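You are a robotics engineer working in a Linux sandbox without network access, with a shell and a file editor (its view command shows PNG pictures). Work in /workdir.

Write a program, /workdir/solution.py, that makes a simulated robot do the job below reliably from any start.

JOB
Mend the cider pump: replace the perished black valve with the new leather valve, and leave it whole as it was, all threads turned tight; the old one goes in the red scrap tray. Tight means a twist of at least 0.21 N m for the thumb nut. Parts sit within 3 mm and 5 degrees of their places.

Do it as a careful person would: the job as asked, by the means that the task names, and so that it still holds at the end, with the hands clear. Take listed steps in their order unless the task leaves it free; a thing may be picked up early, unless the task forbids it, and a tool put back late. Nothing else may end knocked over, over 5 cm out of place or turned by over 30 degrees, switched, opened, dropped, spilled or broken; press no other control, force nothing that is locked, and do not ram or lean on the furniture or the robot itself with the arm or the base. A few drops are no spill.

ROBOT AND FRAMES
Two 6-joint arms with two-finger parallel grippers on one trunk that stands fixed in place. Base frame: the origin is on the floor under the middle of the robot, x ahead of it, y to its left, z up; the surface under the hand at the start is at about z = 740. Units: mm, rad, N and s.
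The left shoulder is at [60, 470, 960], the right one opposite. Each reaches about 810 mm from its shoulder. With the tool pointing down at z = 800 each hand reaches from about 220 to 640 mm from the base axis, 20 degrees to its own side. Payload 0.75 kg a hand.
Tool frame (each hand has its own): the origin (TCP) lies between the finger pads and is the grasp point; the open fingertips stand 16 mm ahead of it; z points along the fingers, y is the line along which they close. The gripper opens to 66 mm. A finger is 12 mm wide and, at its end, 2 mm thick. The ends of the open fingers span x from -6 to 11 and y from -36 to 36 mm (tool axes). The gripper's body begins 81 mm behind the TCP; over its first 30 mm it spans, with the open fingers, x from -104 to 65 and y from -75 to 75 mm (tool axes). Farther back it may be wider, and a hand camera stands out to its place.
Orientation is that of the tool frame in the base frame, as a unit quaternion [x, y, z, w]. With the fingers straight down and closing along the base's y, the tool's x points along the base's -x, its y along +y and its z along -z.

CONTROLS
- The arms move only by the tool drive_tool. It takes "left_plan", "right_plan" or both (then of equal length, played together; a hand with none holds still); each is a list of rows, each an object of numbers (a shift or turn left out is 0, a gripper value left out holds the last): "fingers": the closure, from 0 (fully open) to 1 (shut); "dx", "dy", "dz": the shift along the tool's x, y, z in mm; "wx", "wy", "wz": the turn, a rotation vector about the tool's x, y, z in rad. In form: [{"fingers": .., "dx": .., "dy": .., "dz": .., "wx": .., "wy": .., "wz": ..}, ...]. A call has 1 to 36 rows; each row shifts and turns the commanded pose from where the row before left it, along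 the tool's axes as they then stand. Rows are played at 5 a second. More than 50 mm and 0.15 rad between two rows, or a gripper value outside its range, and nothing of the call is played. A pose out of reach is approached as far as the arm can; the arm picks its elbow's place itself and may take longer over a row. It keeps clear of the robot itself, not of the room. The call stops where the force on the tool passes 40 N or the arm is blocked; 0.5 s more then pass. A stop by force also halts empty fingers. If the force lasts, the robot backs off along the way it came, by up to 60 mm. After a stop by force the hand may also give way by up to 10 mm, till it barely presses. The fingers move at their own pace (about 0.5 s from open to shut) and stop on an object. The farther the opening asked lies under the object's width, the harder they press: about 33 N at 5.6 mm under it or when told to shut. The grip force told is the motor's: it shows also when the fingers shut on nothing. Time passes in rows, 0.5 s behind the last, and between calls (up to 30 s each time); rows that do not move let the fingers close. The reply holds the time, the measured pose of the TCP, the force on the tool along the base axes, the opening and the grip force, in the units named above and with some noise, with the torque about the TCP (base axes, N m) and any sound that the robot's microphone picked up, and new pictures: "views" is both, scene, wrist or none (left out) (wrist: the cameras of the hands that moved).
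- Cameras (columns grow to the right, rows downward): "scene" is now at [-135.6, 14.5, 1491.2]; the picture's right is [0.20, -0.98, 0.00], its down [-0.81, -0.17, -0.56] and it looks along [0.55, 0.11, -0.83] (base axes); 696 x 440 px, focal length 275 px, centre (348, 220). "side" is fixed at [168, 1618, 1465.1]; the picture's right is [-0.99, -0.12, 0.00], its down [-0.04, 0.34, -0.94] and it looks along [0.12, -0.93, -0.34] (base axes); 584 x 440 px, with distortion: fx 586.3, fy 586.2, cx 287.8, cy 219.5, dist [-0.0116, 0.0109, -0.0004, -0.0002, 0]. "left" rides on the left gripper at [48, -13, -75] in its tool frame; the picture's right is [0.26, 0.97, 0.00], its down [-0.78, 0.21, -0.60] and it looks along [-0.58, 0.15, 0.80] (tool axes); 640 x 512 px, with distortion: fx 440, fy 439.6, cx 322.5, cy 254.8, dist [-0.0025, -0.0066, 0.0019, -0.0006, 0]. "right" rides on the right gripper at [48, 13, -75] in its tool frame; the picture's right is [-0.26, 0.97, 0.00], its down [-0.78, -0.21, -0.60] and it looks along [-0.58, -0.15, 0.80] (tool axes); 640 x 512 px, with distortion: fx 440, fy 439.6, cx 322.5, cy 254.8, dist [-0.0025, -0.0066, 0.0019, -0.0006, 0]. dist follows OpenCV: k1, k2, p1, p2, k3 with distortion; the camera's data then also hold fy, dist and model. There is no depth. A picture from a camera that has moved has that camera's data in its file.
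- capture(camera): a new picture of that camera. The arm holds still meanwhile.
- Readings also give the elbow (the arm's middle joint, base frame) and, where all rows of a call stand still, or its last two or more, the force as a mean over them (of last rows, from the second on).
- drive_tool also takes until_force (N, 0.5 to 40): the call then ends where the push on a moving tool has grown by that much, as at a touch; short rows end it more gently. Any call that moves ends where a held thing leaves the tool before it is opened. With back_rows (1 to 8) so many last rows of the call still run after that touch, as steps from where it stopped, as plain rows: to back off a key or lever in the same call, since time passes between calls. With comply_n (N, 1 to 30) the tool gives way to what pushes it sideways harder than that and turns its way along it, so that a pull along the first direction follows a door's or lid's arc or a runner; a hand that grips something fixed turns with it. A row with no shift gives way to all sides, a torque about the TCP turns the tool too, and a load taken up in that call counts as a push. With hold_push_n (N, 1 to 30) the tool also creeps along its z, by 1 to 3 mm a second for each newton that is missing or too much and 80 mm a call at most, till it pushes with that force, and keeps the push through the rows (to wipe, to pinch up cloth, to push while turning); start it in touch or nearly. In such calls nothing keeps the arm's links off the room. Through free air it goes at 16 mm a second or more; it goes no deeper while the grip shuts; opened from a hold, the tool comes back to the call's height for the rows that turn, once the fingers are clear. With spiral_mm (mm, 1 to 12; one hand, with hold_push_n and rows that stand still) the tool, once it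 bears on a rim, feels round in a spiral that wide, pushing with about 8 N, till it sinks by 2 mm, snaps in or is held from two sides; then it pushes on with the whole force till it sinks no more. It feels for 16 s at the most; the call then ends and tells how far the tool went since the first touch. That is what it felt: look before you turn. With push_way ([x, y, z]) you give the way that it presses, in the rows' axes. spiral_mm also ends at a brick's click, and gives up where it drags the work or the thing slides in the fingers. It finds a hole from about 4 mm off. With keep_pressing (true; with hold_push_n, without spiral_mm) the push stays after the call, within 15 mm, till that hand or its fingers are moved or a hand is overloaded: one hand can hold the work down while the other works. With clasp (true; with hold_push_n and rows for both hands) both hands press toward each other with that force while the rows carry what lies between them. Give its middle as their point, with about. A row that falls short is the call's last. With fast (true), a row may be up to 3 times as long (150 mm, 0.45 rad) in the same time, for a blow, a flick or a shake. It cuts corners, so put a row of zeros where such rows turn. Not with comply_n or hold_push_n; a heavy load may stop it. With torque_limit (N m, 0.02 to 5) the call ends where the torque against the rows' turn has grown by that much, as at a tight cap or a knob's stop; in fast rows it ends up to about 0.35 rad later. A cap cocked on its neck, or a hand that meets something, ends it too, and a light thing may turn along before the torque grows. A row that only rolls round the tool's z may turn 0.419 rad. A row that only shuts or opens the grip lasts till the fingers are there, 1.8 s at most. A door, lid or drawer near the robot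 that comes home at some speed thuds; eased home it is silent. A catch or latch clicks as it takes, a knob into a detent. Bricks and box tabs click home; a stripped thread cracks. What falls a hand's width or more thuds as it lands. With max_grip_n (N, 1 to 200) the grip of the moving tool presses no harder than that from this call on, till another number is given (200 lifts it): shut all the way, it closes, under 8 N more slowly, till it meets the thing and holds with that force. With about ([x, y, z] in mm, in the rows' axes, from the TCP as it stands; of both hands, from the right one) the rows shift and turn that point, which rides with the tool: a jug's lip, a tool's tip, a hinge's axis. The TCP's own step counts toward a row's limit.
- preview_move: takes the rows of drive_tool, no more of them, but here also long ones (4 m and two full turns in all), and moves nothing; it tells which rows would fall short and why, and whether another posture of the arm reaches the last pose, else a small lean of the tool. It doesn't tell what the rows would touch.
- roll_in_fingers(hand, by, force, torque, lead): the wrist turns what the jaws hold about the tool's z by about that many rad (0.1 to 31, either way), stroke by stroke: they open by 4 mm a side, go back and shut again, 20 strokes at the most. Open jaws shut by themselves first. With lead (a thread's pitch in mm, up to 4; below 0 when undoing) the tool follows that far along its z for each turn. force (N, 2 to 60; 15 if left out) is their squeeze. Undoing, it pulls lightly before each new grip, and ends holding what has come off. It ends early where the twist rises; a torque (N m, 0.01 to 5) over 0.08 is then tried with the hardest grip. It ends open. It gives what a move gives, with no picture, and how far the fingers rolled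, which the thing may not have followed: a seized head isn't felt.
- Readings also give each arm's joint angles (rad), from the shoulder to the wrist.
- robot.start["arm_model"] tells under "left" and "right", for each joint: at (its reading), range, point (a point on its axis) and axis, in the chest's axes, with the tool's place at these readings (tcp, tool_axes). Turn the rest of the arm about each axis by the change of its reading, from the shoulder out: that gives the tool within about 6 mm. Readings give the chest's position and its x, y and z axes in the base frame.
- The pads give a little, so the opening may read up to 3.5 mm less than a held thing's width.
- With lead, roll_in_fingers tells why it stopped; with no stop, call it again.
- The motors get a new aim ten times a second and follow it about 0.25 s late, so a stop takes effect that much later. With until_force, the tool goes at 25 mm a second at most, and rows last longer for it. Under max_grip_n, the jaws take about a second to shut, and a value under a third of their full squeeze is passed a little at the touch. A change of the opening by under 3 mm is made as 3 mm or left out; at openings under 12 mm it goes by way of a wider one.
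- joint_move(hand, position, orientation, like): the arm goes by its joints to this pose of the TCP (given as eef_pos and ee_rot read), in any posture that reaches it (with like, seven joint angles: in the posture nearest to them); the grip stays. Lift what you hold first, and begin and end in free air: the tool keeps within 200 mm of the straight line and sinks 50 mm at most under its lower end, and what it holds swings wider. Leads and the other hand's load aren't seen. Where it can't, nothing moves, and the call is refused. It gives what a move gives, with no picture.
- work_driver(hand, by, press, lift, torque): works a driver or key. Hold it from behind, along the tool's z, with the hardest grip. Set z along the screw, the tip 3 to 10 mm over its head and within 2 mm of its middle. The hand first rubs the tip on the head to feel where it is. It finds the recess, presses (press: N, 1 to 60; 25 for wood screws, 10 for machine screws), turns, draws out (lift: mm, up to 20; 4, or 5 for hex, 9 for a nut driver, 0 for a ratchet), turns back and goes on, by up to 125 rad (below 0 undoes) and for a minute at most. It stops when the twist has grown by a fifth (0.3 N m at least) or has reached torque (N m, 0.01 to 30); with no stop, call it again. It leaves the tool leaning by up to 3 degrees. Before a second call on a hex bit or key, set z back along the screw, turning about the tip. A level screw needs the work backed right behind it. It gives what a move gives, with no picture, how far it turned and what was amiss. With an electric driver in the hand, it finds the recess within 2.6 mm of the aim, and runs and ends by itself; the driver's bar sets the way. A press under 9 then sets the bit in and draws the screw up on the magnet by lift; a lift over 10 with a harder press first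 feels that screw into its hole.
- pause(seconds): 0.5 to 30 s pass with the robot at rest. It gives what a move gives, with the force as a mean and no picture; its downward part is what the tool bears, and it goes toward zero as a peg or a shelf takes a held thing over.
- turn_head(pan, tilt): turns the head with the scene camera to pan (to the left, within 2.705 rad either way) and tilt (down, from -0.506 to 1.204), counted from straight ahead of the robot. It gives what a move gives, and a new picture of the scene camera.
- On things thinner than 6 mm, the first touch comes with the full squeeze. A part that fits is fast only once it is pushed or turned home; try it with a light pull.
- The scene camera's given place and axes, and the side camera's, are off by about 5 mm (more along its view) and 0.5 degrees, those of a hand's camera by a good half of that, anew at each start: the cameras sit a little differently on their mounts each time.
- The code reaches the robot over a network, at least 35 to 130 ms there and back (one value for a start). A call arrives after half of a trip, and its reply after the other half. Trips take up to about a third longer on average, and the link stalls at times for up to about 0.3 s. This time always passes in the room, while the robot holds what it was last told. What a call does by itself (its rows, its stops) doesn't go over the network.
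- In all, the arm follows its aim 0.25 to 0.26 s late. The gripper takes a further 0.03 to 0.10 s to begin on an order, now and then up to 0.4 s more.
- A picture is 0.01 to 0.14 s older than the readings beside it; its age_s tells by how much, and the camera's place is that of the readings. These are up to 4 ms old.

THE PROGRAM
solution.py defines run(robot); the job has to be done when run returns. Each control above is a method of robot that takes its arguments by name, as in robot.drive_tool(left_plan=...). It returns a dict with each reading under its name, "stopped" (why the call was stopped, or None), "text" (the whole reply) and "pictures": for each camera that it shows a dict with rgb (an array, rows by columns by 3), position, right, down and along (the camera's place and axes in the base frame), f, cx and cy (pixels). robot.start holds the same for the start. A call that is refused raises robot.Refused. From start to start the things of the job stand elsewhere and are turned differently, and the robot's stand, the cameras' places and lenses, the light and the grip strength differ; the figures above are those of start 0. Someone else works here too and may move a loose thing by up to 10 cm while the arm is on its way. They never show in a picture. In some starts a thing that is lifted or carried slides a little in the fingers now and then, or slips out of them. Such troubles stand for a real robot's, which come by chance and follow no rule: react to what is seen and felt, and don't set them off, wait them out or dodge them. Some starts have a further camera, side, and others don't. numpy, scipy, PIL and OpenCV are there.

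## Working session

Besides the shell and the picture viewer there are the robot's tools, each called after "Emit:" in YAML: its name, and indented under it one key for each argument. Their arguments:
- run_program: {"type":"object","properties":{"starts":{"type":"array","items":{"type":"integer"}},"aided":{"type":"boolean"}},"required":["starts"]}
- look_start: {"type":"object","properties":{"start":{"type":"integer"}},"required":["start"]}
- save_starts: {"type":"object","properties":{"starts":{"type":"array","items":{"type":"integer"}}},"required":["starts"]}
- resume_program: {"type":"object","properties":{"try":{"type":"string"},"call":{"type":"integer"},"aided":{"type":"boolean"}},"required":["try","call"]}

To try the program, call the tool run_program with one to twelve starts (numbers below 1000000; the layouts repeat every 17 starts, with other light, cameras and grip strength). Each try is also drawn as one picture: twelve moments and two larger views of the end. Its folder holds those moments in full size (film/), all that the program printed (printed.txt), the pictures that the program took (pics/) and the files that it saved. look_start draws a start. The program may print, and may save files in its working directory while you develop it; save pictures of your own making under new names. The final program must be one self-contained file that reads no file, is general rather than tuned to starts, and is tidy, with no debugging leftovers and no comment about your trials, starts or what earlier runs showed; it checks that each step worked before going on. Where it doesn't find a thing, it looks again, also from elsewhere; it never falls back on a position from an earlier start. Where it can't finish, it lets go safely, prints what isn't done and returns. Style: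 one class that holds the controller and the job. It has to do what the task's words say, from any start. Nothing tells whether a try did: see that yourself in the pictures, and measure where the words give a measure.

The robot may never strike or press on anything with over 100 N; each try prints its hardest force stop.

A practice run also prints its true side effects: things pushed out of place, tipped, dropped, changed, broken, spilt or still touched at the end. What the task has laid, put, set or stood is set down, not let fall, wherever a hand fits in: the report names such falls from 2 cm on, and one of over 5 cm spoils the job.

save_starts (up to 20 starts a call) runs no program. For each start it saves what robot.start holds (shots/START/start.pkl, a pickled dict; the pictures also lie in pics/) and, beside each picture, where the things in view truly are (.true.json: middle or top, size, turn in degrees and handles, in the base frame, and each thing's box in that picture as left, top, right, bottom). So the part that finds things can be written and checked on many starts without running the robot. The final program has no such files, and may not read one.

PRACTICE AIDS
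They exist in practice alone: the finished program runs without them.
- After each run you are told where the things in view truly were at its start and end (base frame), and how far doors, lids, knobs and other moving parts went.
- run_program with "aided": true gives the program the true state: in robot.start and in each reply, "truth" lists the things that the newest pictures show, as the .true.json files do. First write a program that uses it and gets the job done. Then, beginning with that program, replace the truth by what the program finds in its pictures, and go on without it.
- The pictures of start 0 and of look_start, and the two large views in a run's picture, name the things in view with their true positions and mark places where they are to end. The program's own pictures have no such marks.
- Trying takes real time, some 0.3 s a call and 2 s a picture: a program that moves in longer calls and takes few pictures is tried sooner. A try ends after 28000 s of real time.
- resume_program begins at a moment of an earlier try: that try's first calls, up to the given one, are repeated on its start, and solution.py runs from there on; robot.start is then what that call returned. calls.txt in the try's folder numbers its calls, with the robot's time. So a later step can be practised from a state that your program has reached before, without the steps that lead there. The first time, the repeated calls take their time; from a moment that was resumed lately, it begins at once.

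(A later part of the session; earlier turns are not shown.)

```bash
cd /workdir; cat src/m_core.py src/n_world.py
```

```text
# ---------------------------------------------------------------- the controller and the job

SIDES, PARTNER = {'left': 1, 'right': -1}, {'left': 'right', 'right': 'left'}
FULL_WIDTH = 66.0
FOOT_SPREAD = np.array([50, 50, 0.5])
TURNS = np.arange(-31, 32) * 0.1
# A detour goes back along the fingers, up, toward the shoulder and aside, and leans the tool outward.
SHORT_DETOURS = [(back, up, inward, 0, 0) for back, up, inward in (
    (0, 0, 0), (50, 0, 0), (0, 50, 0), (0, 15, 60), (70, 60, 0), (0, 75, 70), (0, 140, 0), (0, 130, 130),
    (0, 230, 40))]
WIDE_DETOURS = SHORT_DETOURS + list(product((0,), (25, 90, 170), (0, 80), (-110, 0, 110), (0, 0.4)))
LOOKOUTS = [(x, y) for x in (300, 470) for y in (-360, -60, 60, 360)]
PARKING = [(x, y) for x in range(285, 450, 32) for y in range(-440, 441, 40)]
# How the tool leans toward a fallen part's top, and on which side it has its camera; the best come first.
FALLEN_LEANS = [(-0.74, 1), (-0.6, 1), (-0.45, 1), (-0.85, -1), (-0.3, 1), (-0.6, -1), (-0.15, 1), (0, 1), (-0.3, -1),
                (0, -1), (0.3, 1), (0.3, -1)]
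STROKE_LEANS = (0.0, 0.04, 0.08, 0.13, 0.19, 0.26, 0.33, 0.4, 0.5, 0.6)
TIGHT, FIRM = 0.33, 0.36


class PumpMender:
    """Controls both arms and does the job.

    A LookupError names a part that is not as expected and has to be looked for; a RuntimeError ends the job."""

    def __init__(self, robot):
        self.robot, self.now = robot, robot.start
        chest = frame(self.now['chest position'], np.array(self.now['chest axes']).T)
        self.arms = {hand: make_arm(self.now['arm_model'][hand], chest) for hand in SIDES}
        self.motors = {hand: Record(aim=self.joints(hand), pivot=self.read(hand)[:3, 3], lag=LAG_MEAN,
                                    doubt=np.diag(LAG_SPREAD ** 2), fixed_at=self.joints(hand), resting=False)
                       for hand in SIDES}
        size = len(ERROR_SPREAD)
        self.slots = {'left': slice(0, size), 'right': slice(size, 2 * size), 'foot': slice(2 * size, None)}
        self.belief = np.zeros(2 * size + 3)
        self.doubt = np.diag(np.r_[ERROR_SPREAD, ERROR_SPREAD, FOOT_SPREAD] ** 2)
        self.mounts, self.things, self.handled = {}, {}, set()

    # ------------------------------------------------------------ where the hands are

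    def read(self, hand):
        return frame(self.now[hand + '_eef_pos'], Rotation.from_quat(self.now[hand + '_ee_rot']).as_matrix())

    def joints(self, hand):
        coarse, fine = np.array(self.now[hand + '_joint angles'])[MOVING], solve(self.arms[hand], self.read(hand))
        return fine if fine is not None and np.abs(fine - coarse).max() < 0.03 else coarse

    def width(self, hand):
        return float(self.now[hand + '_width'])

    def tool_at(self, hand, joints):
        """The best guess of the tool's true pose at these joint readings."""
        read = forward(self.arms[hand], joints)[0]
        return nudged(read, error_terms(self.arms[hand], joints) @ self.belief[self.slots[hand]], read[:3, 3])

    def tool(self, hand):
        read, terms = self.read(hand), error_terms(self.arms[hand], self.joints(hand))
        return nudged(read, terms @ self.belief[self.slots[hand]], read[:3, 3])

    def joints_for(self, hand, pose):
        """The joint readings at which the tool truly is at the pose; None if it is out of reach."""
        arm = self.arms[hand]
        joints = solve(arm, pose)
        for _ in range(3):
            if joints is not None:
                offset = error_terms(arm, joints) @ self.belief[self.slots[hand]]
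                joints = solve(arm, nudged(pose, -offset, pose[:3, 3]))
        return joints

    def learn(self, hand, seen, middle):
        """Takes a fit of the pump's foot into the belief about the hand's offsets and the foot's place."""
        foot, tool, joints = self.pose('foot'), self.tool(hand), self.joints(hand)
        drift = np.zeros(len(self.belief))
        travelled = min(1.0, 0.05 + np.linalg.norm(joints - self.motors[hand].fixed_at))
        drift[self.slots[hand]][-6:], drift[self.slots['foot']] = travelled * ERROR_REST ** 2, (0.05, 0.05, 4e-6)
        self.doubt, self.motors[hand].fixed_at = self.doubt + np.diag(drift), joints
        pivot = apply(seen.pose, middle)
        slope = np.zeros((6, len(self.belief)))
        slope[:, self.slots[hand]] = -carried(pivot - tool[:3, 3]) @ error_terms(self.arms[hand], joints)
        slope[:, self.slots['foot']] = carried(pivot - foot[:3, 3])[:, [0, 1, 5]]
        noise = 4 * np.linalg.inv(seen.weight)
        surprise = gap(foot, seen.pose, middle)
        if surprise @ np.linalg.solve(slope @ self.doubt @ slope.T + noise, surprise) > 40:
            self.doubt[self.slots['foot'], self.slots['foot']] += np.diag(FOOT_SPREAD ** 2)
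        gain = self.doubt @ slope.T @ np.linalg.inv(slope @ self.doubt @ slope.T + noise)
        self.belief = self.belief + gain @ surprise
        self.doubt = self.doubt - gain @ slope @ self.doubt
        x, y, yaw = self.belief[self.slots['foot']]
        self.note('foot', 'table', standing(x, y, TABLE, yaw))

    # ------------------------------------------------------------ driving the joints

    def drive(self, hand, rows, **options):
        """Plays rows that lead to the motors' aim; tells why, if they were stopped short of it."""
        motors = self.motors[hand]
        motors.resting = False
        for first in range(0, len(rows), 36):
            self.now = self.robot.drive_tool(**{hand + '_plan': rows[first:first + 36]}, **options)
            if self.now['stopped']:
                break
        if not self.now['stopped'] and np.abs(motors.aim - self.joints(hand)).max() > 0.25:
            self.now['stopped'] = 'the arm did not follow'
        if self.now['stopped']:
            motors.aim, motors.pivot = self.joints(hand), self.read(hand)[:3, 3]
            forget(motors, 0, 0.0)
        self.notice_slips()
        return self.now['stopped']

    def send(self, hand, aims, **options):
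        """Leads the motors' aim through the joint angles."""
        motors = self.motors[hand]
        poses = [forward(self.arms[hand], joints)[0] for joints in [motors.aim] + list(aims)]
        motors.aim = aims[-1]
        return self.drive(hand, rows_through(between(poses, 49.0, 0.148)), **options)

    def load(self, hand):
        return sum(PARTS[name].weight for name in self.group(hand)[1:])

    def lag_slopes(self, hand, joints, ways, pull=0.0):
        sag, play = lag_terms(self.arms[hand], joints, self.motors[hand].pivot, self.load(hand) + pull)
        return sag + np.reshape(ways, (-1, 1)) * play

    def aim_for(self, hand, joints, ways, pull=0.0):
        """The aim at which the joints, going in these ways, come to rest at these angles."""
        return joints + self.lag_slopes(hand, joints, ways, pull) @ self.motors[hand].lag

    def note_lag(self, hand, ways, before):
        """Learns the lag from where the joints came to rest after a free move in the given ways."""
        motors, joints = self.motors[hand], self.joints(hand)
        forget(motors, 6, np.exp(-0.03 - np.linalg.norm(joints - before)))
        slopes = self.lag_slopes(hand, joints, ways)
        for joint in np.flatnonzero(ways):
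            way, slope = ways[joint], slopes[joint]
            surprise = motors.aim[joint] - joints[joint] - slope @ motors.lag
            if abs(joints[joint] - before[joint]) < 0.0012:
                surprise = way * max(way * surprise + JERK[joint], 0)
            spread = slope @ motors.doubt @ slope + JERK[joint] ** 2
            gain = motors.doubt @ slope / max(spread, surprise ** 2 / 6)
            motors.lag = motors.lag + gain * surprise
            motors.doubt = motors.doubt - np.outer(gain, slope @ motors.doubt)

    def glide(self, hand, path, pace, free=True, pull=0.0, **options):
        """Leads the joints along the path, taking up their play; only a free move teaches their lag."""
        before = self.joints(hand)
        path = paced(self.arms[hand], [before] + path, pace)
        slack, aims = np.zeros(6), []
        for last, joints in zip([before] + list(path), path):
            slack = np.clip(slack + (joints - last) / 0.002, -1, 1)
            aims.append(self.aim_for(hand, joints, slack, pull))
        stopped = self.send(hand, aims, **options)
        if free and not stopped:
            self.note_lag(hand, np.trunc(slack), before)
        return stopped

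    def straight(self, hand, start, goal):
        """The joint path that takes the tool straight to the goal; None if it leaves the arm's reach."""
        path = [self.joints_for(hand, pose) for pose in between([start, goal], 18.0, 0.1)[1:]]
        return None if any(joints is None for joints in path) else path

    def swing(self, hand, start, goal):
        """The joint path to the goal on which all joints turn evenly."""
        first, last = self.joints_for(hand, start), self.joints_for(hand, goal)
        if first is None or last is None:
            return None
        return list(np.linspace(first, last, int(np.linalg.norm(last - first) / 0.06) + 2)[1:])

    def move(self, hand, goal, pace=12.0):
        """Goes straight to the goal, or as far toward it as the arm reaches."""
        path = [self.joints_for(hand, pose) for pose in between([self.tool(hand), goal], 18.0, 0.1)[1:]]
        return self.glide(hand, list(takewhile(lambda joints: joints is not None, path)) or [self.joints(hand)], pace)

    def edge(self, hand, goal, within, point, pull=None):
        """One small step to the goal with as few joints as will do; with a pull, the hand may meet something."""
        tool, before, scale = self.tool(hand), self.joints(hand), np.repeat(within, (2, 1, 2, 1))
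        slopes = carried(tool[:3, :3] @ point) @ forward(self.arms[hand], before)[2]
        step = best_step(slopes / scale[:, None], gap(tool, goal, point) / scale)
        brink = self.aim_for(hand, before, np.sign(step), pull or 0.0)
        if not self.send(hand, [brink + 0.3 * step, brink + step]) and pull is None:
            self.note_lag(hand, np.sign(step), before)

    def settle(self, hand, goal, within, point=(0, 0, 0), tries=8):
        """Edges the tool to the goal: within is how far the point may lie aside and up, and it may tilt and turn."""
        for _ in range(tries):
            if np.linalg.norm(gap(self.tool(hand), goal, point) / np.repeat(within, (2, 1, 2, 1))) < 1:
                break
            self.edge(hand, goal, within, point)

    def slide(self, name, goal, end, stride=5.0):
        """Edges the held part to the height end over the goal, pressing a little where it sticks; gives the height."""
        hand, point = self.holder(name), self.point(name)
        height, stuck = -gap(self.tool(hand), goal, point)[2], 0
        way = np.sign(end - height)
        while way * (end - height) > 1 and stuck < 3:
            step = min(stride, way * (end - height)) + 2 * (stuck > 0)
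            self.edge(hand, backed(goal, up=height + way * step), (1, 2, 0.02, PARTS[name].leeway), point,
                      way * 2.0 * max(stuck - 1, 0))
            height, before = -gap(self.tool(hand), goal, point)[2], height
            stuck = stuck + 1 if way * (height - before) < 1.2 else max(stuck - 1, 0)
        return height

    def relax(self, hand):
        """Takes all push off the joints, so that they neither press nor creep."""
        self.send(hand, [self.aim_for(hand, self.joints(hand), 0)])

    def swivel(self, hand, point, angle, press=0.0, **options):
        """Turns the tool about the upright through a point of it, pressing down with that force."""
        tool = self.tool(hand)
        path = [self.joints_for(hand, nudged(tool, np.r_[-UP * press * min(0.5, 2 * share), UP * angle * share],
                                             apply(tool, point))) for share in np.arange(1, 9) / 8]
        return self.glide(hand, [joints for joints in path if joints is not None], 14, False, -press, **options)

    def roll(self, hand, angle, before=(), after=(), **options):
        """Rolls the wrist alone, between other rows; anticlockwise, where the tool points down."""
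        arm, motors, count = self.arms[hand], self.motors[hand], int(abs(angle) / 0.4) + 1
        motors.aim = motors.aim - (0, 0, 0, 0, 0, angle * arm.axes[5] @ arm.tool[:3, 2])
        return self.drive(hand, [*before, *[{'wz': -angle / count}] * count, *after], **options)

    def jaws(self, hand, width):
        self.drive(hand, [{'fingers': float(np.clip(1 - width / FULL_WIDTH, 0, 1))}])
        return self.width(hand)

    # ------------------------------------------------------------ where the parts are

    def pose(self, name):
        if name == 'table':
            return np.eye(4)
        if name in SIDES:
            return self.tool(name)
        return self.pose(self.things[name].parent) @ self.things[name].place

    def note(self, name, parent, pose):
        self.things[name] = Record(parent=parent, place=inverse(self.pose(parent)) @ pose)

    def stand(self, name, parent, pose):
        """Notes that a part has come to rest near the pose; the head rests on the barrel, or else on the piston."""
        tilt = min((0.0, *PARTS[name].rests), key=lambda rest: abs(rest - tilt_of(pose)))
        self.note(name, parent, leaned(pose, tilt, PARTS[name].waist if tilt else 0))
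        if name == 'plunger' and parent == 'foot':
            self.things['head'] = Record(parent=parent, place=SEATS['head'])
        elif name == 'plunger':
            self.things['head'] = Record(parent=name, place=HEAD_ON_PISTON)

    def fallen(self, name):
        return tilt_of(self.pose(name)) > 0.4

    def middle(self, name):
        return apply(self.pose(name), UP * PARTS[name].top / 2)

    def near_seat(self, name, pose):
        return name in SEATS and np.linalg.norm((pose - self.pose('foot') @ SEATS[name])[:3, 3] / (15, 15, 30)) < 1

    def floor(self, name, points):
        """The height on which the part would rest at each point; only a handled one can be on the pump's board."""
        over = (np.abs(apply(inverse(self.pose('foot')), points))[..., :2] < FOOT[0].half[:2]).all(-1)
        return TABLE + BOARD_TOP * over * (name in self.handled)

    def notice_slips(self):
        """Where fingers have shut on nothing, notes where their part should have landed and has it looked for."""
        for hand in SIDES:
            name = self.held(hand)
            if name and self.width(hand) < 5:
                pose = self.pose(name)
                pose[2, 3] = TABLE + (THREAD_TOP if name in NUTS else SEATS[name][2, 3])
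                if not self.near_seat(name, pose):
                    pose[2, 3] = self.floor(name, pose[:3, 3])
                self.stand(name, 'foot' if self.near_seat(name, pose) else 'table', pose)
                raise LookupError(name)

    def group(self, name):
        """The part or hand, with all that rests on it."""
        return [name] + [member for child, thing in self.things.items() if thing.parent == name
                         for member in self.group(child)]

    def holder(self, name):
        return next((hand for hand in SIDES if name in self.group(hand)), None)

    def held(self, hand):
        return (self.group(hand) + [None])[1]

    def scene(self, without=()):
        return [(PARTS[name], self.pose(name)) for name in self.things if name not in without]

    def partner(self, hand, girth):
        """The other arm, as a scene."""
        other = PARTNER[hand]
        return [(limb(self.arms[other], self.joints(other), self.width(other), girth), self.tool(other))]

    def shape(self, name):
        """The names and solids of what is fitted to a picture together with the part."""
        names = [member for member in self.group(name) if member in (name, 'barrel', 'head', *NUTS)]
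        back = inverse(self.pose(name))
        return names, [solid for member in names for solid in placed(PARTS[member].solids, back @ self.pose(member))]

    # ------------------------------------------------------------ looking

    def calibrate_cameras(self):
        for hand in SIDES:
            picture = self.now['pictures'][hand]
            self.mounts[hand], _ = calibrate(picture, inverse(self.read(hand)) @ camera_pose(picture), self.width(hand))

    def view(self, hand):
        picture = self.robot.capture(camera=hand)['pictures'][hand]
        view = make_view(picture, self.tool(hand) @ self.mounts[hand])
        mask_fingers(view, self.mounts[hand], self.width(hand))
        view.hiding = [] if self.motors[PARTNER[hand]].resting else self.partner(hand, 1.5)
        return view

    def screens(self, view, name):
        """What may hide the part in the picture."""
        return [(thing.solids, pose) for thing, pose in self.scene(self.shape(name)[0] + ['dish']) + view.hiding]

    def match(self, view, name, guesses, prior, reach):
        """The fit near one of the guesses that explains most of the picture; None if it doesn't show the part."""
        solids, others = self.shape(name)[1], self.screens(view, name)
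        fits = [fit(view, solids, guess, prior + spin_lock(guess) * (len(PARTS[name].yaws) == 1), others, reach)
                for guess in guesses]
        colour = PARTS[name].colour * (1 if len(guesses) > 1 else 0.4)
        twins = [self.pose(nut)[:3, 3] for nut in NUTS if name in NUTS and nut != name]
        fits = [seen for seen in fits if seen.quality >= PARTS[name].quality
                and (seen.colour >= colour or tilt_of(seen.pose) > 2.5 and seen.quality > 0.7)
                and seen.count >= (90 if name == 'foot' else 18)
                and all(np.linalg.norm(seen.pose[:3, 3] - twin) > 24 for twin in twins)]
        return max(fits, default=None, key=lambda seen: (seen.quality - 0.45) * seen.count * (1 + seen.colour)
                   * np.exp(-(seen.rise / 20) ** 2))

    def discover(self, view, name, area=BENCH):
        """Searches an area of the table for a part and notes it, if it is there; a handled one may have fallen."""
        solids, eye, handled, guesses = self.shape(name)[1], view.pose[:3, 3], name in self.handled, []
        for tilt in (0.0, *PARTS[name].rests * handled):
            poses = resting_poses(name, tilt, 13 if name in TALL or np.ptp(area[0]) < 50 else 7)
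            places = scan(view, solids, poses, area, partial(self.floor, name))
            rays = np.reshape([apply(place, UP * PARTS[name].top / 2) - eye for place in places], (-1, 3))
            guesses += list(compress(places, cast(self.screens(view, name), eye, rays)[0] > 1))[:4]
        seen = self.match(view, name, guesses, firmness(25, 20, 0.04 if handled else 0.08, 0.2), 24)
        if seen is None or abs(apply(seen.pose, PARTS[name].skin)[:, 2].min() - TABLE) > 50:
            return False
        pose = min(seen.pose @ ALIKE.get(name, [np.eye(4)]), key=lambda pose: np.linalg.norm(pose - self.pose(name)))
        if name == 'foot':
            self.belief[self.slots['foot']], pose[2, 3] = (*pose[:2, 3], heading(pose[:3, 0])), TABLE
            self.doubt[self.slots['foot'], self.slots['foot']] += np.diag(FOOT_SPREAD ** 2)
        self.stand(name, 'foot' if self.near_seat(name, pose) else 'table', pose)
        return True

    def fix(self, hand, view):
        """Learns from the picture how the hand stands to the pump; tells whether it shows the pump."""
        for reach in (21, 75):
            seen = self.match(view, 'foot', [self.pose('foot')], firmness(25, 25, 0.1, 0.1), reach)
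            if seen is not None:
                self.learn(hand, seen, middle_of(self.shape('foot')[1]))
                view.pose = self.pose('foot') @ inverse(seen.pose) @ view.pose
                return True
        return False

    def sight(self, hand, name):
        """Looks at a part that is not in the hand and notes where it stands; gives the view."""
        view, parent = self.view(hand), self.things[name].parent
        if name in self.group('foot') and not self.fix(hand, view) and name not in TALL:
            raise LookupError('foot')
        if name == 'foot':
            return view
        close = firmness(3, 1, 0.005, 0.1) if parent == 'foot' else firmness(15, 8, 0.02, 0.1)
        for prior, reach in ((close, 27), (firmness(15, 12, 0.04, 0.1), 90)):
            seen = self.match(view, name, [self.pose(name)], prior, reach)
            if seen is not None:
                if name not in NUTS or parent != 'foot':
                    self.stand(name, parent, seen.pose)
                return view
        raise LookupError(name)

    def holds(self, hand, name):
        least, most = PARTS[name].widths
        return least < self.width(hand) < (FULL_WIDTH - 5 if self.fallen(name) else most)

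    def check_hold(self, hand, name):
        """Notes how the part sits in the fingers."""
        seen = self.match(self.view(hand), name, [self.pose(name)], firmness(2.5, 4, 0.02, 0.001), 30)
        if seen is not None:
            self.note(name, hand, seen.pose)

    def facing(self, hand, target, way, lean, distance):
        """The tool's pose at which its camera sees the target between the jaws."""
        axes, mount = aimed(way, lean), self.mounts[hand]
        return frame(target - axes @ (mount[:3, :3] @ unit((0, -0.08, 1)) * distance + mount[:3, 3]), axes)

    def open_up(self, hand):
        if self.width(hand) < FULL_WIDTH - 3:
            self.jaws(hand, FULL_WIDTH)

    def gaze(self, hand, target, distance, leans=(0.0, 0.25, 0.5)):
        """Brings the camera of an empty hand to that distance from the target, if it can."""
        self.open_up(hand)
        for lean, share in product(leans, (0.5, 0, 1)):
            tool = self.facing(hand, target, share * heading(target - self.arms[hand].shoulder), lean, distance)
            if self.merit(hand, [tool], self.outside(hand), self.scene()) > 0.95:
                with suppress(RuntimeError):
                    self.travel(hand, tool)
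                    return True
        return False

    def seek(self, name):
        """Looks over the table, beginning where the part was last thought to be, till it is found."""
        last = self.pose(name)[:2, 3]
        spots = sorted(LOOKOUTS, key=lambda spot: np.linalg.norm(spot - last))
        for distance, (x, y) in product((450, 370), [last] + spots):
            hand = 'left' if y >= 0 else 'right'
            looking = self.gaze(hand, np.array([x, y, TABLE + 50]), distance)
            if looking and self.discover(self.view(hand), name) and self.confirm(name):
                return
        raise RuntimeError(f'I cannot find the {name}')

    def close_in(self, name):
        """Brings the camera of the hand on the part's side over it; gives that hand."""
        hand = 'left' if self.middle(name)[1] >= 0 else 'right'
        self.gaze(hand, self.middle(name), 330 if name in ('foot', *TALL) else 280)
        return hand

    def confirm(self, name):
        """Tells whether a near look shows the part about where it is thought to be; a nearer one, which way up."""
        hand = self.close_in(name)
        if name in self.handled and self.things[name].parent == 'table' and not self.stays_upright(name):
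            if not self.discover(self.view(hand), name, self.middle(name)[:2, None] + (-90, 90)):
                return False
            self.gaze(hand, self.middle(name), 165 + PARTS[name].top, (0.35, 0.15, 0))
            return self.discover(self.view(hand), name, self.middle(name)[:2, None] + (-20, 20))
        try:
            self.sight(hand, name)
        except LookupError:
            return False
        return True

    def locate(self, name):
        """Makes sure where a part is, and first the pump, if it should be on that; a fallen part is stood up."""
        for member in dict.fromkeys(['foot'] * (name in self.group('foot')) + [name]):
            if not self.confirm(member):
                self.seek(member)
        if self.fallen(name) and not (name == 'old valve' and self.in_tray(name)):
            self.stand_up(name)
            raise LookupError(name)

    def watch_out(self, name):
        """Looks where the tall parts on the table stand by now, before a hand reaches past them for the part."""
        for other in sorted(TALL, key=lambda other: other == name):
            if self.things[other].parent == 'table':
                self.locate(other)

    def vantages(self, hand, name):
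        """The two poses from which the hand best sees where the part in the other hand is; the nearer one first."""
        self.open_up(hand)
        pose, points, tools, gains = self.pose(name), self.outside(hand), [], []
        target = np.r_[pose[:2, 3], np.clip(pose[2, 3], TABLE + 70, TABLE + 150)]
        scene, spots = self.scene() + self.partner(hand, 50), apply(pose, PARTS[name].skin)
        hiding = [(thing.solids, place) for thing, place in self.scene(self.group(name)) + self.partner(hand, 1.5)]
        for way, lean in product(np.arange(-11, 12) * 0.22, (0.0, 0.22, 0.45)):
            for distance in (255, 300, 350, 420):
                tool = self.facing(hand, target, way, lean, distance)
                eye = apply(tool, self.mounts[hand][:3, 3])
                if eye[0] < 540 and self.merit(hand, [tool], points, scene) > 0.75:
                    shown, ray = np.mean(cast(hiding, eye, spots - eye)[0] > 1), unit(target - eye)
                    gains.append((1000 * shown / distance) ** 2 * (np.eye(3) - np.outer(ray, ray)))
                    tools.append(tool)
                    break
        if not tools:
            raise RuntimeError(f'the {hand} hand cannot watch the {name}')
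        gains, tools = np.array(gains), np.array(tools)
        doubts = np.linalg.inv(np.eye(3) / 4 + gains[:, None] + gains)
        away = np.linalg.norm(tools[:, :3, 3] - self.tool(hand)[:3, 3], axis=1)
        apart = np.linalg.norm(tools[:, None, :3, 3] - tools[:, :3, 3], axis=2)
        costs = np.log(doubts[..., 0, 0] + doubts[..., 1, 1]) + (away[:, None] + apart) / 800
        return tools[list(np.unravel_index(costs.argmin(), costs.shape))]

    def inspect(self, name):
        """Notes how a part truly hangs over the pump; but for a nut, the other hand looks at it from two sides."""
        hand, shown = self.holder(name), 0
        watcher = hand if name in NUTS else PARTNER[hand]
        prior = firmness(3, 3, 0.025, 0.08)
        for tool in [self.tool(hand)] if watcher == hand else self.vantages(watcher, name):
            if np.linalg.norm(tool - self.tool(watcher)) > 15:
                self.follow(watcher, tool)
            seen = self.match(self.sight(watcher, 'foot'), name, [self.pose(name)], prior, 24)
            if seen is not None:
                self.note(name, hand, seen.pose)
                prior, shown = seen.weight, shown + 1
        if not shown:
            raise LookupError(name)

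    def rise(self, hand, name):
        """How high the hand sees the part's lower rim over its seat; of the plunger, the head counts."""
        member = 'head' if name == 'plunger' else name
        view = self.sight(hand, 'foot')
        seat = self.pose('foot') @ SEATS[member]
        guesses = [seat, backed(seat, up=12)] if member == 'head' else [self.pose(name)]
        seen = self.match(view, member, guesses, firmness(1.2, 6, 0.03, 0.03), 24)
        if seen is None and member == 'head':
            return np.inf
        offset = inverse(seat) @ (self.pose(name) if seen is None else seen.pose)
        return offset[2, 3] + PARTS[member].radius * np.linalg.norm(offset[2, :2])

    def is_home(self, hand, name):
        """Looks whether a part that has been let go sits in its seat."""
        if name == 'plunger':
            return self.rise(hand, name) < 7
        self.sight(hand, name)
        return np.linalg.norm(self.things[name].place[:3, 3] - SEATS[name][:3, 3]) < 3.6

    def in_tray(self, name):
        return np.abs(apply(inverse(self.pose('tray')), self.middle(name))[:2]).max() < 40

    def is_scrapped(self, name):
        """Looks where the tray is, and whether the part lies well inside it."""
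        self.seek('tray')
        if self.things[name].parent != 'foot':
            self.locate(name)
        return self.in_tray(name)
```

```bash
cd /workdir; cat src/p_job.py src/z_run.py
```

```text
    # ------------------------------------------------------------ taking and putting

    def approach(self, hand, name, hold):
        """Brings the open jaws round the part, looking at it twice on the way in."""
        self.jaws(hand, FULL_WIDTH if self.fallen(name) else PARTS[name].opening)
        for _ in range(4):
            planned = self.pose(name)
            self.travel(hand, backed(planned @ hold, PARTS[name].standoff))
            self.sight(hand, name)
            if np.linalg.norm(gap(planned, self.pose(name), (0, 0, 0))[:3]) < 14:
                break
            if self.merits(hand, name, [self.pose(name) @ hold])[0].max() < 0.3:
                raise LookupError(None)
        near = backed(self.pose(name) @ hold, 0.6 * PARTS[name].standoff)
        self.move(hand, near)
        self.settle(hand, near, (2, 4, 0.04, 0.04), tries=3)
        self.sight(hand, name)
        self.move(hand, backed(self.pose(name) @ hold, 2), pace=9)
        self.centre(hand, name, hold)

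    def centre(self, hand, name, hold):
        goal, pad, within = self.pose(name) @ hold, PARTS[name].pad, (1.2, 1.6, 0.03, 0.03)
        self.settle(hand, goal, within, pad)
        self.relax(hand)
        if np.linalg.norm(gap(self.tool(hand), goal, pad)[:3]) > 3:
            self.settle(hand, goal, within, pad)
        if np.linalg.norm(gap(self.tool(hand), goal, pad)[:3]) > 6:
            raise LookupError(name)

    def clamp(self, hand, name):
        self.jaws(hand, 0)
        if not self.holds(hand, name):
            self.withdraw(hand, name)
            raise LookupError(name)

    def withdraw(self, hand, name):
        self.jaws(hand, PARTS[name].opening if self.width(hand) < PARTS[name].opening + 4 else FULL_WIDTH)
        self.move(hand, backed(self.tool(hand), 0.75 * PARTS[name].standoff))

    def lift(self, hand, name):
        """Takes the part in the shut jaws over from what it stood on; the piston brings the head along."""
        start, stood = self.tool(hand), self.things[name]
        place = inverse(start) @ self.pose(name)
        place[1, 3] -= apply(place, UP * PARTS[name].height)[1]
        self.things[name] = Record(parent=hand, place=place)
        self.handled.add(name)
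        if name == 'plunger':
            self.things['head'] = Record(parent=name, place=HEAD_ON_PISTON)
        height = PARTS[name].lift if stood.parent == 'foot' else 22
        if self.slide(name, start, height, stride=11) < height - 8:
            self.slide(name, start, -4)
            self.release(name, stood.parent, stood.place)
            raise LookupError(name)
        self.check_hold(hand, name)

    def take(self, name, grip):
        self.approach(grip.hand, name, grip.hold)
        self.clamp(grip.hand, name)
        self.lift(grip.hand, name)

    def goal(self, name, parent, place):
        """The tool's pose that has the held part at a place on the parent."""
        return self.pose(parent) @ place @ inverse(self.things[name].place)

    def point(self, name):
        """The bottom middle of the held part, in the tool's axes."""
        return self.things[name].place[:3, 3]

    def bring(self, name, parent, place, turns):
        """Carries the held part to just over its place, at the best of the turns; gives the place so turned."""
        hand = self.holder(name)
        for _ in range(4):
            chosen, merit = self.best_turn(name, parent, place, turns)
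            if merit < 0.15:
                raise LookupError(None)
            planned = self.goal(name, parent, chosen)
            self.travel(hand, backed(planned, up=PARTS[name].lift if parent == 'foot' else 32))
            self.check_hold(hand, name)
            if parent == 'foot':
                self.inspect(name)
            if np.linalg.norm(gap(planned, self.goal(name, parent, chosen), self.point(name))[:3]) < 12:
                return chosen
        raise LookupError(parent)

    def release(self, name, parent, place):
        hand, pose = self.holder(name), self.pose(name)
        pose[2, 3] = (self.pose(parent) @ place)[2, 3]
        self.stand(name, parent, pose)
        self.relax(hand)
        self.withdraw(hand, name)

    def put(self, name, parent, place, depth=14):
        """Sets the held part down on the table or in the tray, feeling for them down to a depth under the place."""
        hand, place = self.holder(name), self.bring(name, parent, place, TURNS)
        goal = self.goal(name, parent, place)
        self.move(hand, backed(goal, up=10), pace=7)
        self.settle(hand, backed(goal, up=10), (5, 4, 0.025, 0.06), self.point(name), tries=3)
        if self.slide(name, goal, -depth) > 9:
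            raise LookupError(None)
        self.release(name, parent, place)
        self.sight(hand, name)

    def pass_gate(self, name, place, gate):
        """Lowers the held part through a narrow place, lifting it and looking anew where it doesn't go."""
        hand, (above, through, below, guide) = self.holder(name), gate
        within, drift = (0.8, 2.2, 0.015 if name in TALL else 0.03, PARTS[name].leeway), np.zeros(3)
        for attempt in range(7):
            aside = (inverse(self.pose('foot')) @ self.pose(guide))[:3, 3] + level(2.4 * attempt) * 0.8 * (attempt > 1)
            goal = frame(drift) @ self.goal(name, 'foot', frame(aside * (1, 1, 0)) @ place)
            self.slide(name, goal, above + 2, stride=10)
            self.settle(hand, backed(goal, up=above), within, self.point(name), tries=6)
            height = self.slide(name, goal, max(below, above - 18))
            if name == 'plunger' and height < above - 8:
                height = self.slide(name, goal, below, stride=12)
            if height < through and self.rise(PARTNER[hand], name) < through:
                return
            drift = gap(self.tool(hand), goal, self.point(name))[:3] * (0.5, 0.5, 0) * (height >= through)
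            self.slide(name, goal, above + 10, stride=10)
            self.inspect(name)
        self.slide(name, self.goal(name, 'foot', place), PARTS[name].lift, stride=11)
        raise LookupError(None)

    def persist(self, step, *arguments):
        """Tries a step until it says that it is done, setting right what goes amiss on the way."""
        amiss = []
        for _ in range(12):
            try:
                while amiss:
                    self.recover(amiss[-1])
                    amiss.pop()
                if step(*arguments):
                    return
            except LookupError as trouble:
                amiss = [name for name in amiss if name != trouble.args[0]] + [trouble.args[0]]
        raise RuntimeError(f'it went wrong too often with the {arguments[0]}')

    def free_hands(self):
        """Draws empty hands straight back from what they may be close to, and sets down what is still held."""
        for hand in sorted(SIDES, key=lambda hand: self.held(hand) is not None):
            if self.held(hand):
                self.set_aside(self.held(hand))
            elif not self.motors[hand].resting:
                self.move(hand, backed(self.tool(hand), 35))

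    def recover(self, name):
        self.free_hands()
        if name:
            self.locate(name)

    def set_aside(self, name):
        """Sets the held part down on a free place; a fallen one as far up as the hand can turn it.

        A valve can't stand on its rim, and the hand turns it past that point only a little over the table."""
        hold, now = inverse(self.things[name].place), tilt_of(self.pose(name)) * self.fallen(name)
        for tilt in [*np.arange(0, min(now, 0.3 if name in TALL else np.pi), 0.1), now]:
            over = 24 * (name in VALVES and 0 < tilt < now)
            lie = backed(lying(name, tilt), up=over) @ standing(0, 0, 0, -heading(hold[:3, 2]))
            if tilt == now or apply(lie @ hold, HAND_SKIN)[:, 2].min() > 7:
                for enough, spot in product((0.85, 0.4), self.parking(name)[:None if tilt == now else 25]):
                    if self.best_turn(name, 'table', spot @ lie, TURNS)[1] > enough:
                        return self.put(name, 'table', spot @ lie, 0 if over else 14)
        raise RuntimeError(f'there is no room for the {name}')

    def stand_up(self, name):
        """Takes up a fallen part and sets it down again; the plunger swings upright as it hangs by its knob."""
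        grip = self.grip_for_fallen(name)
        self.take(name, grip)
        if name == 'plunger':
            self.move(grip.hand, backed(self.tool(grip.hand), up=60), pace=7)
            self.note(name, grip.hand, leaned(self.pose(name), 0, PARTS[name].waist))
        self.set_aside(name)
        if name == 'plunger':
            self.seek(name)

    def park(self, name):
        """Takes a part off the pump and stands it on the table."""
        if self.things[name].parent != 'table':
            self.watch_out(name)
            grip = self.grip_for(name, self.parking(name), self.own_hands(name))
            if grip is None:
                raise RuntimeError(f'I cannot get at the {name}')
            self.take(name, grip)
            self.put(name, 'table', grip.target)
        return True

    def fetch(self, name, targets, hands, keep_yaw=False, leans=None):
        """Takes up a part for the target that it gives, passing it across the table if one hand can't do both."""
        self.watch_out(name)
        for _ in range(3):
            grip = self.grip_for(name, targets, hands, keep_yaw, leans)
            if grip is not None:
                self.take(name, grip)
                return grip.target
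            self.pass_across(name, targets[0], hands, leans)
        raise RuntimeError(f'I cannot get the {name} to its place')

    def pass_across(self, name, target, hands, leans):
        now, ends = self.things[name], [self.arms[hand].shoulder for hand in SIDES]
        for spot in sorted(self.parking(name), key=lambda spot: np.linalg.norm(spot[:3, 3] - ends, axis=1).max())[:30]:
            self.things[name] = Record(parent='table', place=spot)
            onward = self.grip_for(name, [target], hands, leans=leans)
            self.things[name] = now
            grip = onward and self.grip_for(name, [spot], self.own_hands(name))
            if grip and min(grip.merit, onward.merit) > 0.55:
                self.take(name, grip)
                return self.put(name, 'table', spot)
        raise RuntimeError(f'I find no place to pass the {name} across')

    def scrap(self, name):
        """Lays a part in the tray, unless it is seen to lie there; one that fell in is laid anew, if it can be."""
        inside, targets = self.is_scrapped(name), [self.pose('tray') @ TRAY_FLOOR]
        if inside and (self.things[name].parent == 'tray' or self.fallen(name)
                       or not self.grip_for(name, targets, self.own_hands(name))):
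            return True
        self.fetch(name, targets, self.own_hands(name))
        self.put(name, 'tray', TRAY_FLOOR)
        return False

    def install(self, name):
        """Sets a part in its seat under the eye of the other hand; tells whether it is then seen to sit there."""
        if self.things[name].parent == 'foot' and self.is_home(self.close_in(name), name):
            return True
        foot, keep_yaw = self.pose('foot'), len(PARTS[name].yaws) > 1
        seats = [foot @ SEATS[name] @ same for same in (ALIKE[name] if name == 'guard' else [np.eye(4)])]
        seat = self.fetch(name, seats, self.own_hands(name), keep_yaw)
        hand, place = self.holder(name), self.bring(name, 'foot', inverse(foot) @ seat, [0.0] if keep_yaw else TURNS)
        for gate in PARTS[name].gates:
            self.pass_gate(name, place, gate)
        self.release(name, 'foot', place)
        return self.is_home(PARTNER[hand], name)

    # ------------------------------------------------------------ the nuts

    def wind(self, name, angle):
        place = self.things[name].place
        place[2, 3] = np.clip(place[2, 3] + angle * THREAD_PITCH / (2 * np.pi), SEATS[name][2, 3], ROD_TOP)

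    def turns_to(self, name, height):
        """The angle by which a nut has to be turned to stand at that height on its rod."""
        return (height - self.things[name].place[2, 3]) / THREAD_PITCH * 2 * np.pi

    def recentre(self, hand, name, hold):
        self.jaws(hand, PARTS[name].opening)
        self.sight(hand, name)
        self.move(hand, self.pose(name) @ hold, pace=30)
        self.centre(hand, name, hold)

    def twist(self, name, strokes, angle, **options):
        """Turns the gripped nut anticlockwise by the angle."""
        hand, before = strokes.hand, inverse(self.tool(strokes.hand))
        if strokes.arcs:
            stopped = self.swivel(hand, (before @ self.pose(name))[:3, 3], angle, **options)
        else:
            stopped = self.roll(hand, angle, **options)
        if self.width(hand) < PARTS[name].widths[0]:
            self.withdraw(hand, name)
            raise LookupError(name)
        self.wind(name, turn_of(self.tool(hand) @ before)[2])
        return stopped

    def spin(self, name, strokes, way, most):
        """Takes a nut on its rod and yields each time that it is gripped anew for a stroke in that way."""
        hand, angle = strokes.hand, way * strokes.span
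        first = turned(strokes.hold, -angle / 2, strokes.arcs)
        self.approach(hand, name, first)
        self.clamp(hand, name)
        for count in range(1, int(most / strokes.span) + 2):
            yield angle
            if strokes.arcs or count % 7 == 0 or self.now['stopped'] or self.width(hand) > PARTS[name].widths[1]:
                self.recentre(hand, name, first)
                self.clamp(hand, name)
            else:
                apart = 1 - (PARTS[name].opening - 2) / FULL_WIDTH
                self.roll(hand, -angle, [{'fingers': apart}], [{}, {'fingers': 1.0}])
        self.withdraw(hand, name)

    def comes_away(self, hand):
        """Pulls lightly at the nut in the jaws; tells whether it follows."""
        start, height = self.tool(hand), 0.0
        for _ in range(4):
            self.edge(hand, backed(start, up=height + 3), (2, 1, 0.05, 0.05), (0, 0, 0), pull=6.0)
            height, before = self.tool(hand)[2, 3] - start[2, 3], height
            if height > 7:
                return True
            if height - before < 1.2:
                break
        self.relax(hand)
        return False

    def unscrew(self, name):
        """Turns a nut off its rod and stands it on the table; an upright hand may turn it on past the rod's end."""
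        if self.things[name].parent != 'foot':
            return True
        strokes = self.strokes_for(name)
        hand = strokes.hand
        for angle in self.spin(name, strokes, 1, self.turns_to(name, ROD_TOP) + 14):
            self.twist(name, strokes, angle)
            if self.turns_to(name, ROD_TOP) < (6 if strokes.arcs else 0.1):
                held = inverse(self.tool(hand)) @ self.pose(name)
                if self.comes_away(hand):
                    self.note(name, 'foot', self.tool(hand) @ held)
                    self.lift(hand, name)
                    self.set_aside(name)
                    return True
        self.wind(name, -12)
        return False

    def start_thread(self, name):
        """Sets a nut on the tip of its rod and turns it till the thread has caught."""
        if self.things[name].parent == 'foot':
            return True
        tip = frame((SEATS[name][0, 3], 0, ROD_TOP))
        plans = filter(None, (self.turning(name, [hand], arcs=True) for hand in SIDES))
        direct = [arcs for arcs in plans
                  if self.grip_for(name, [self.pose('foot') @ tip], [arcs.hand], leans=[arcs.lean])]
        arcs = max(direct, key=lambda plan: plan.score) if direct else self.strokes_for(name, rolls=False)
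        hand, first = arcs.hand, turned(arcs.hold, arcs.span / 2, True)
        self.fetch(name, [self.pose('foot') @ tip], [hand], leans=[arcs.lean])
        way = heading(first[:3, 1]) - heading(inverse(self.things[name].place)[:3, 1])
        place = self.bring(name, 'foot', tip, [way])
        for _ in range(6):
            goal = self.goal(name, 'foot', place)
            self.move(hand, backed(goal, up=6), pace=8)
            self.settle(hand, backed(goal, up=4), (0.7, 1.8, 0.03, PARTS[name].leeway), self.point(name))
            self.slide(name, goal, -5)
            self.swivel(hand, self.point(name), -arcs.span, press=3.0)
            if not self.comes_away(hand):
                self.things[name] = Record(parent='foot', place=backed(tip, up=THREAD_TOP - ROD_TOP))
                self.wind(name, -arcs.span)
                self.withdraw(hand, name)
                return True
            self.move(hand, backed(goal, up=PARTS[name].lift), pace=20)
            self.inspect(name)
        raise LookupError(None)

    def run_down(self, name):
        """Turns a nut down to just over the head, so that the head stays level when the other nut is tightened."""
        self.start_thread(name)
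        strokes, height = self.strokes_for(name), SEATS[name][2, 3] + 0.7
        for angle in self.spin(name, strokes, -1, 10 - self.turns_to(name, height)):
            stopped = self.twist(name, strokes, angle, torque_limit=0.15)
            if self.turns_to(name, height) > (-7 if stopped else -0.5):
                self.withdraw(strokes.hand, name)
                return True
        return False

    def tighten(self, name):
        """Turns a nut down to the head, and then on in small steps till the wrist feels it tight."""
        self.start_thread(name)
        strokes, seat = self.strokes_for(name), SEATS[name][2, 3]
        for angle in self.spin(name, strokes, -1, 25 - self.turns_to(name, seat)):
            if self.twist(name, strokes, angle, torque_limit=0.15) and self.turns_to(name, seat) > -10:
                self.recentre(strokes.hand, name, turned(strokes.hold, strokes.span / 2, strokes.arcs))
                tight = self.wring(name, strokes) >= TIGHT
                self.jaws(strokes.hand, PARTS[name].opening)
                if tight:
                    self.withdraw(strokes.hand, name)
                    return True
        return False

    def wring(self, name, strokes):
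        """Turns the nut on by small steps; gives the greatest twist that it took."""
        hand, most = strokes.hand, 0.0
        self.clamp(hand, name)
        for _ in range(int(strokes.span / 0.1)):
            self.twist(name, strokes, -0.1)
            most = max(most, -self.read(hand)[:3, 2] @ self.now[hand + '_wrist_torque'])
            if most > FIRM + 0.2 * strokes.lean:
                break
        self.relax(hand)
        return most

    # ------------------------------------------------------------ the job

    def survey(self):
        """Finds the pump, the new valve and the tray."""
        self.calibrate_cameras()
        for name, y in (('foot', 0), ('new valve', 330), ('tray', -330)):
            self.note(name, 'table', standing(np.mean(BENCH[0]), y, 0))
        for name, place in SEATS.items():
            self.things.setdefault(name, Record(parent='foot', place=place.copy()))
        for name in ('foot', 'tray', 'new valve'):
            self.seek(name)
        self.note('dish', 'table', standing(*self.pose('new valve')[:2, 3], TABLE))
        for hand in SIDES:
            if self.gaze(hand, self.pose('foot')[:3, 3] + UP * 90, 300):
                self.sight(hand, 'foot')
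        return True

    def steps(self):
        return ([('find the parts', lambda _: self.survey(), 'search')]
                + [(f'take off the {nut}', self.unscrew, nut) for nut in NUTS]
                + [('lift out the plunger with the head', self.park, 'plunger'),
                   ('lift off the barrel', self.park, 'barrel'),
                   ('take out the valve guard', self.park, 'guard'),
                   ('lay the old valve in the scrap tray', self.scrap, 'old valve'),
                   ('seat the new valve', self.install, 'new valve'),
                   ('put back the valve guard', self.install, 'guard'),
                   ('put back the barrel', self.install, 'barrel'),
                   ('put back the plunger with the head', self.install, 'plunger')]
                + [(f'start the {nut} on its rod', self.start_thread, nut) for nut in NUTS[::-1]]
                + [('run the first nut down', self.run_down, NUTS[0])]
                + [(f'tighten the {nut}', self.tighten, nut) for nut in NUTS[::-1]]
                + [('check that the second nut is still tight', self.tighten, NUTS[1]),
                   ('check that the old valve lies in the tray', self.scrap, 'old valve')])

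    def let_go(self):
        """Sets down whatever is still held, and takes the hands clear."""
        for action in (self.free_hands, *(partial(self.make_way, hand) for hand in SIDES)):
            try:
                action()
            except (LookupError, RuntimeError, self.robot.Refused) as trouble:
                print(f'A hand could not be cleared: {trouble}')

    def mend(self):
        steps = self.steps()
        try:
            while steps:
                self.persist(*steps[0][1:])
                print('Done:', steps.pop(0)[0])
        except (LookupError, RuntimeError, self.robot.Refused) as trouble:
            print(f'Stopped, as {trouble}. Not done:', '; '.join(step[0] for step in steps))
        self.let_go()


def run(robot):
    PumpMender(robot).mend()
```

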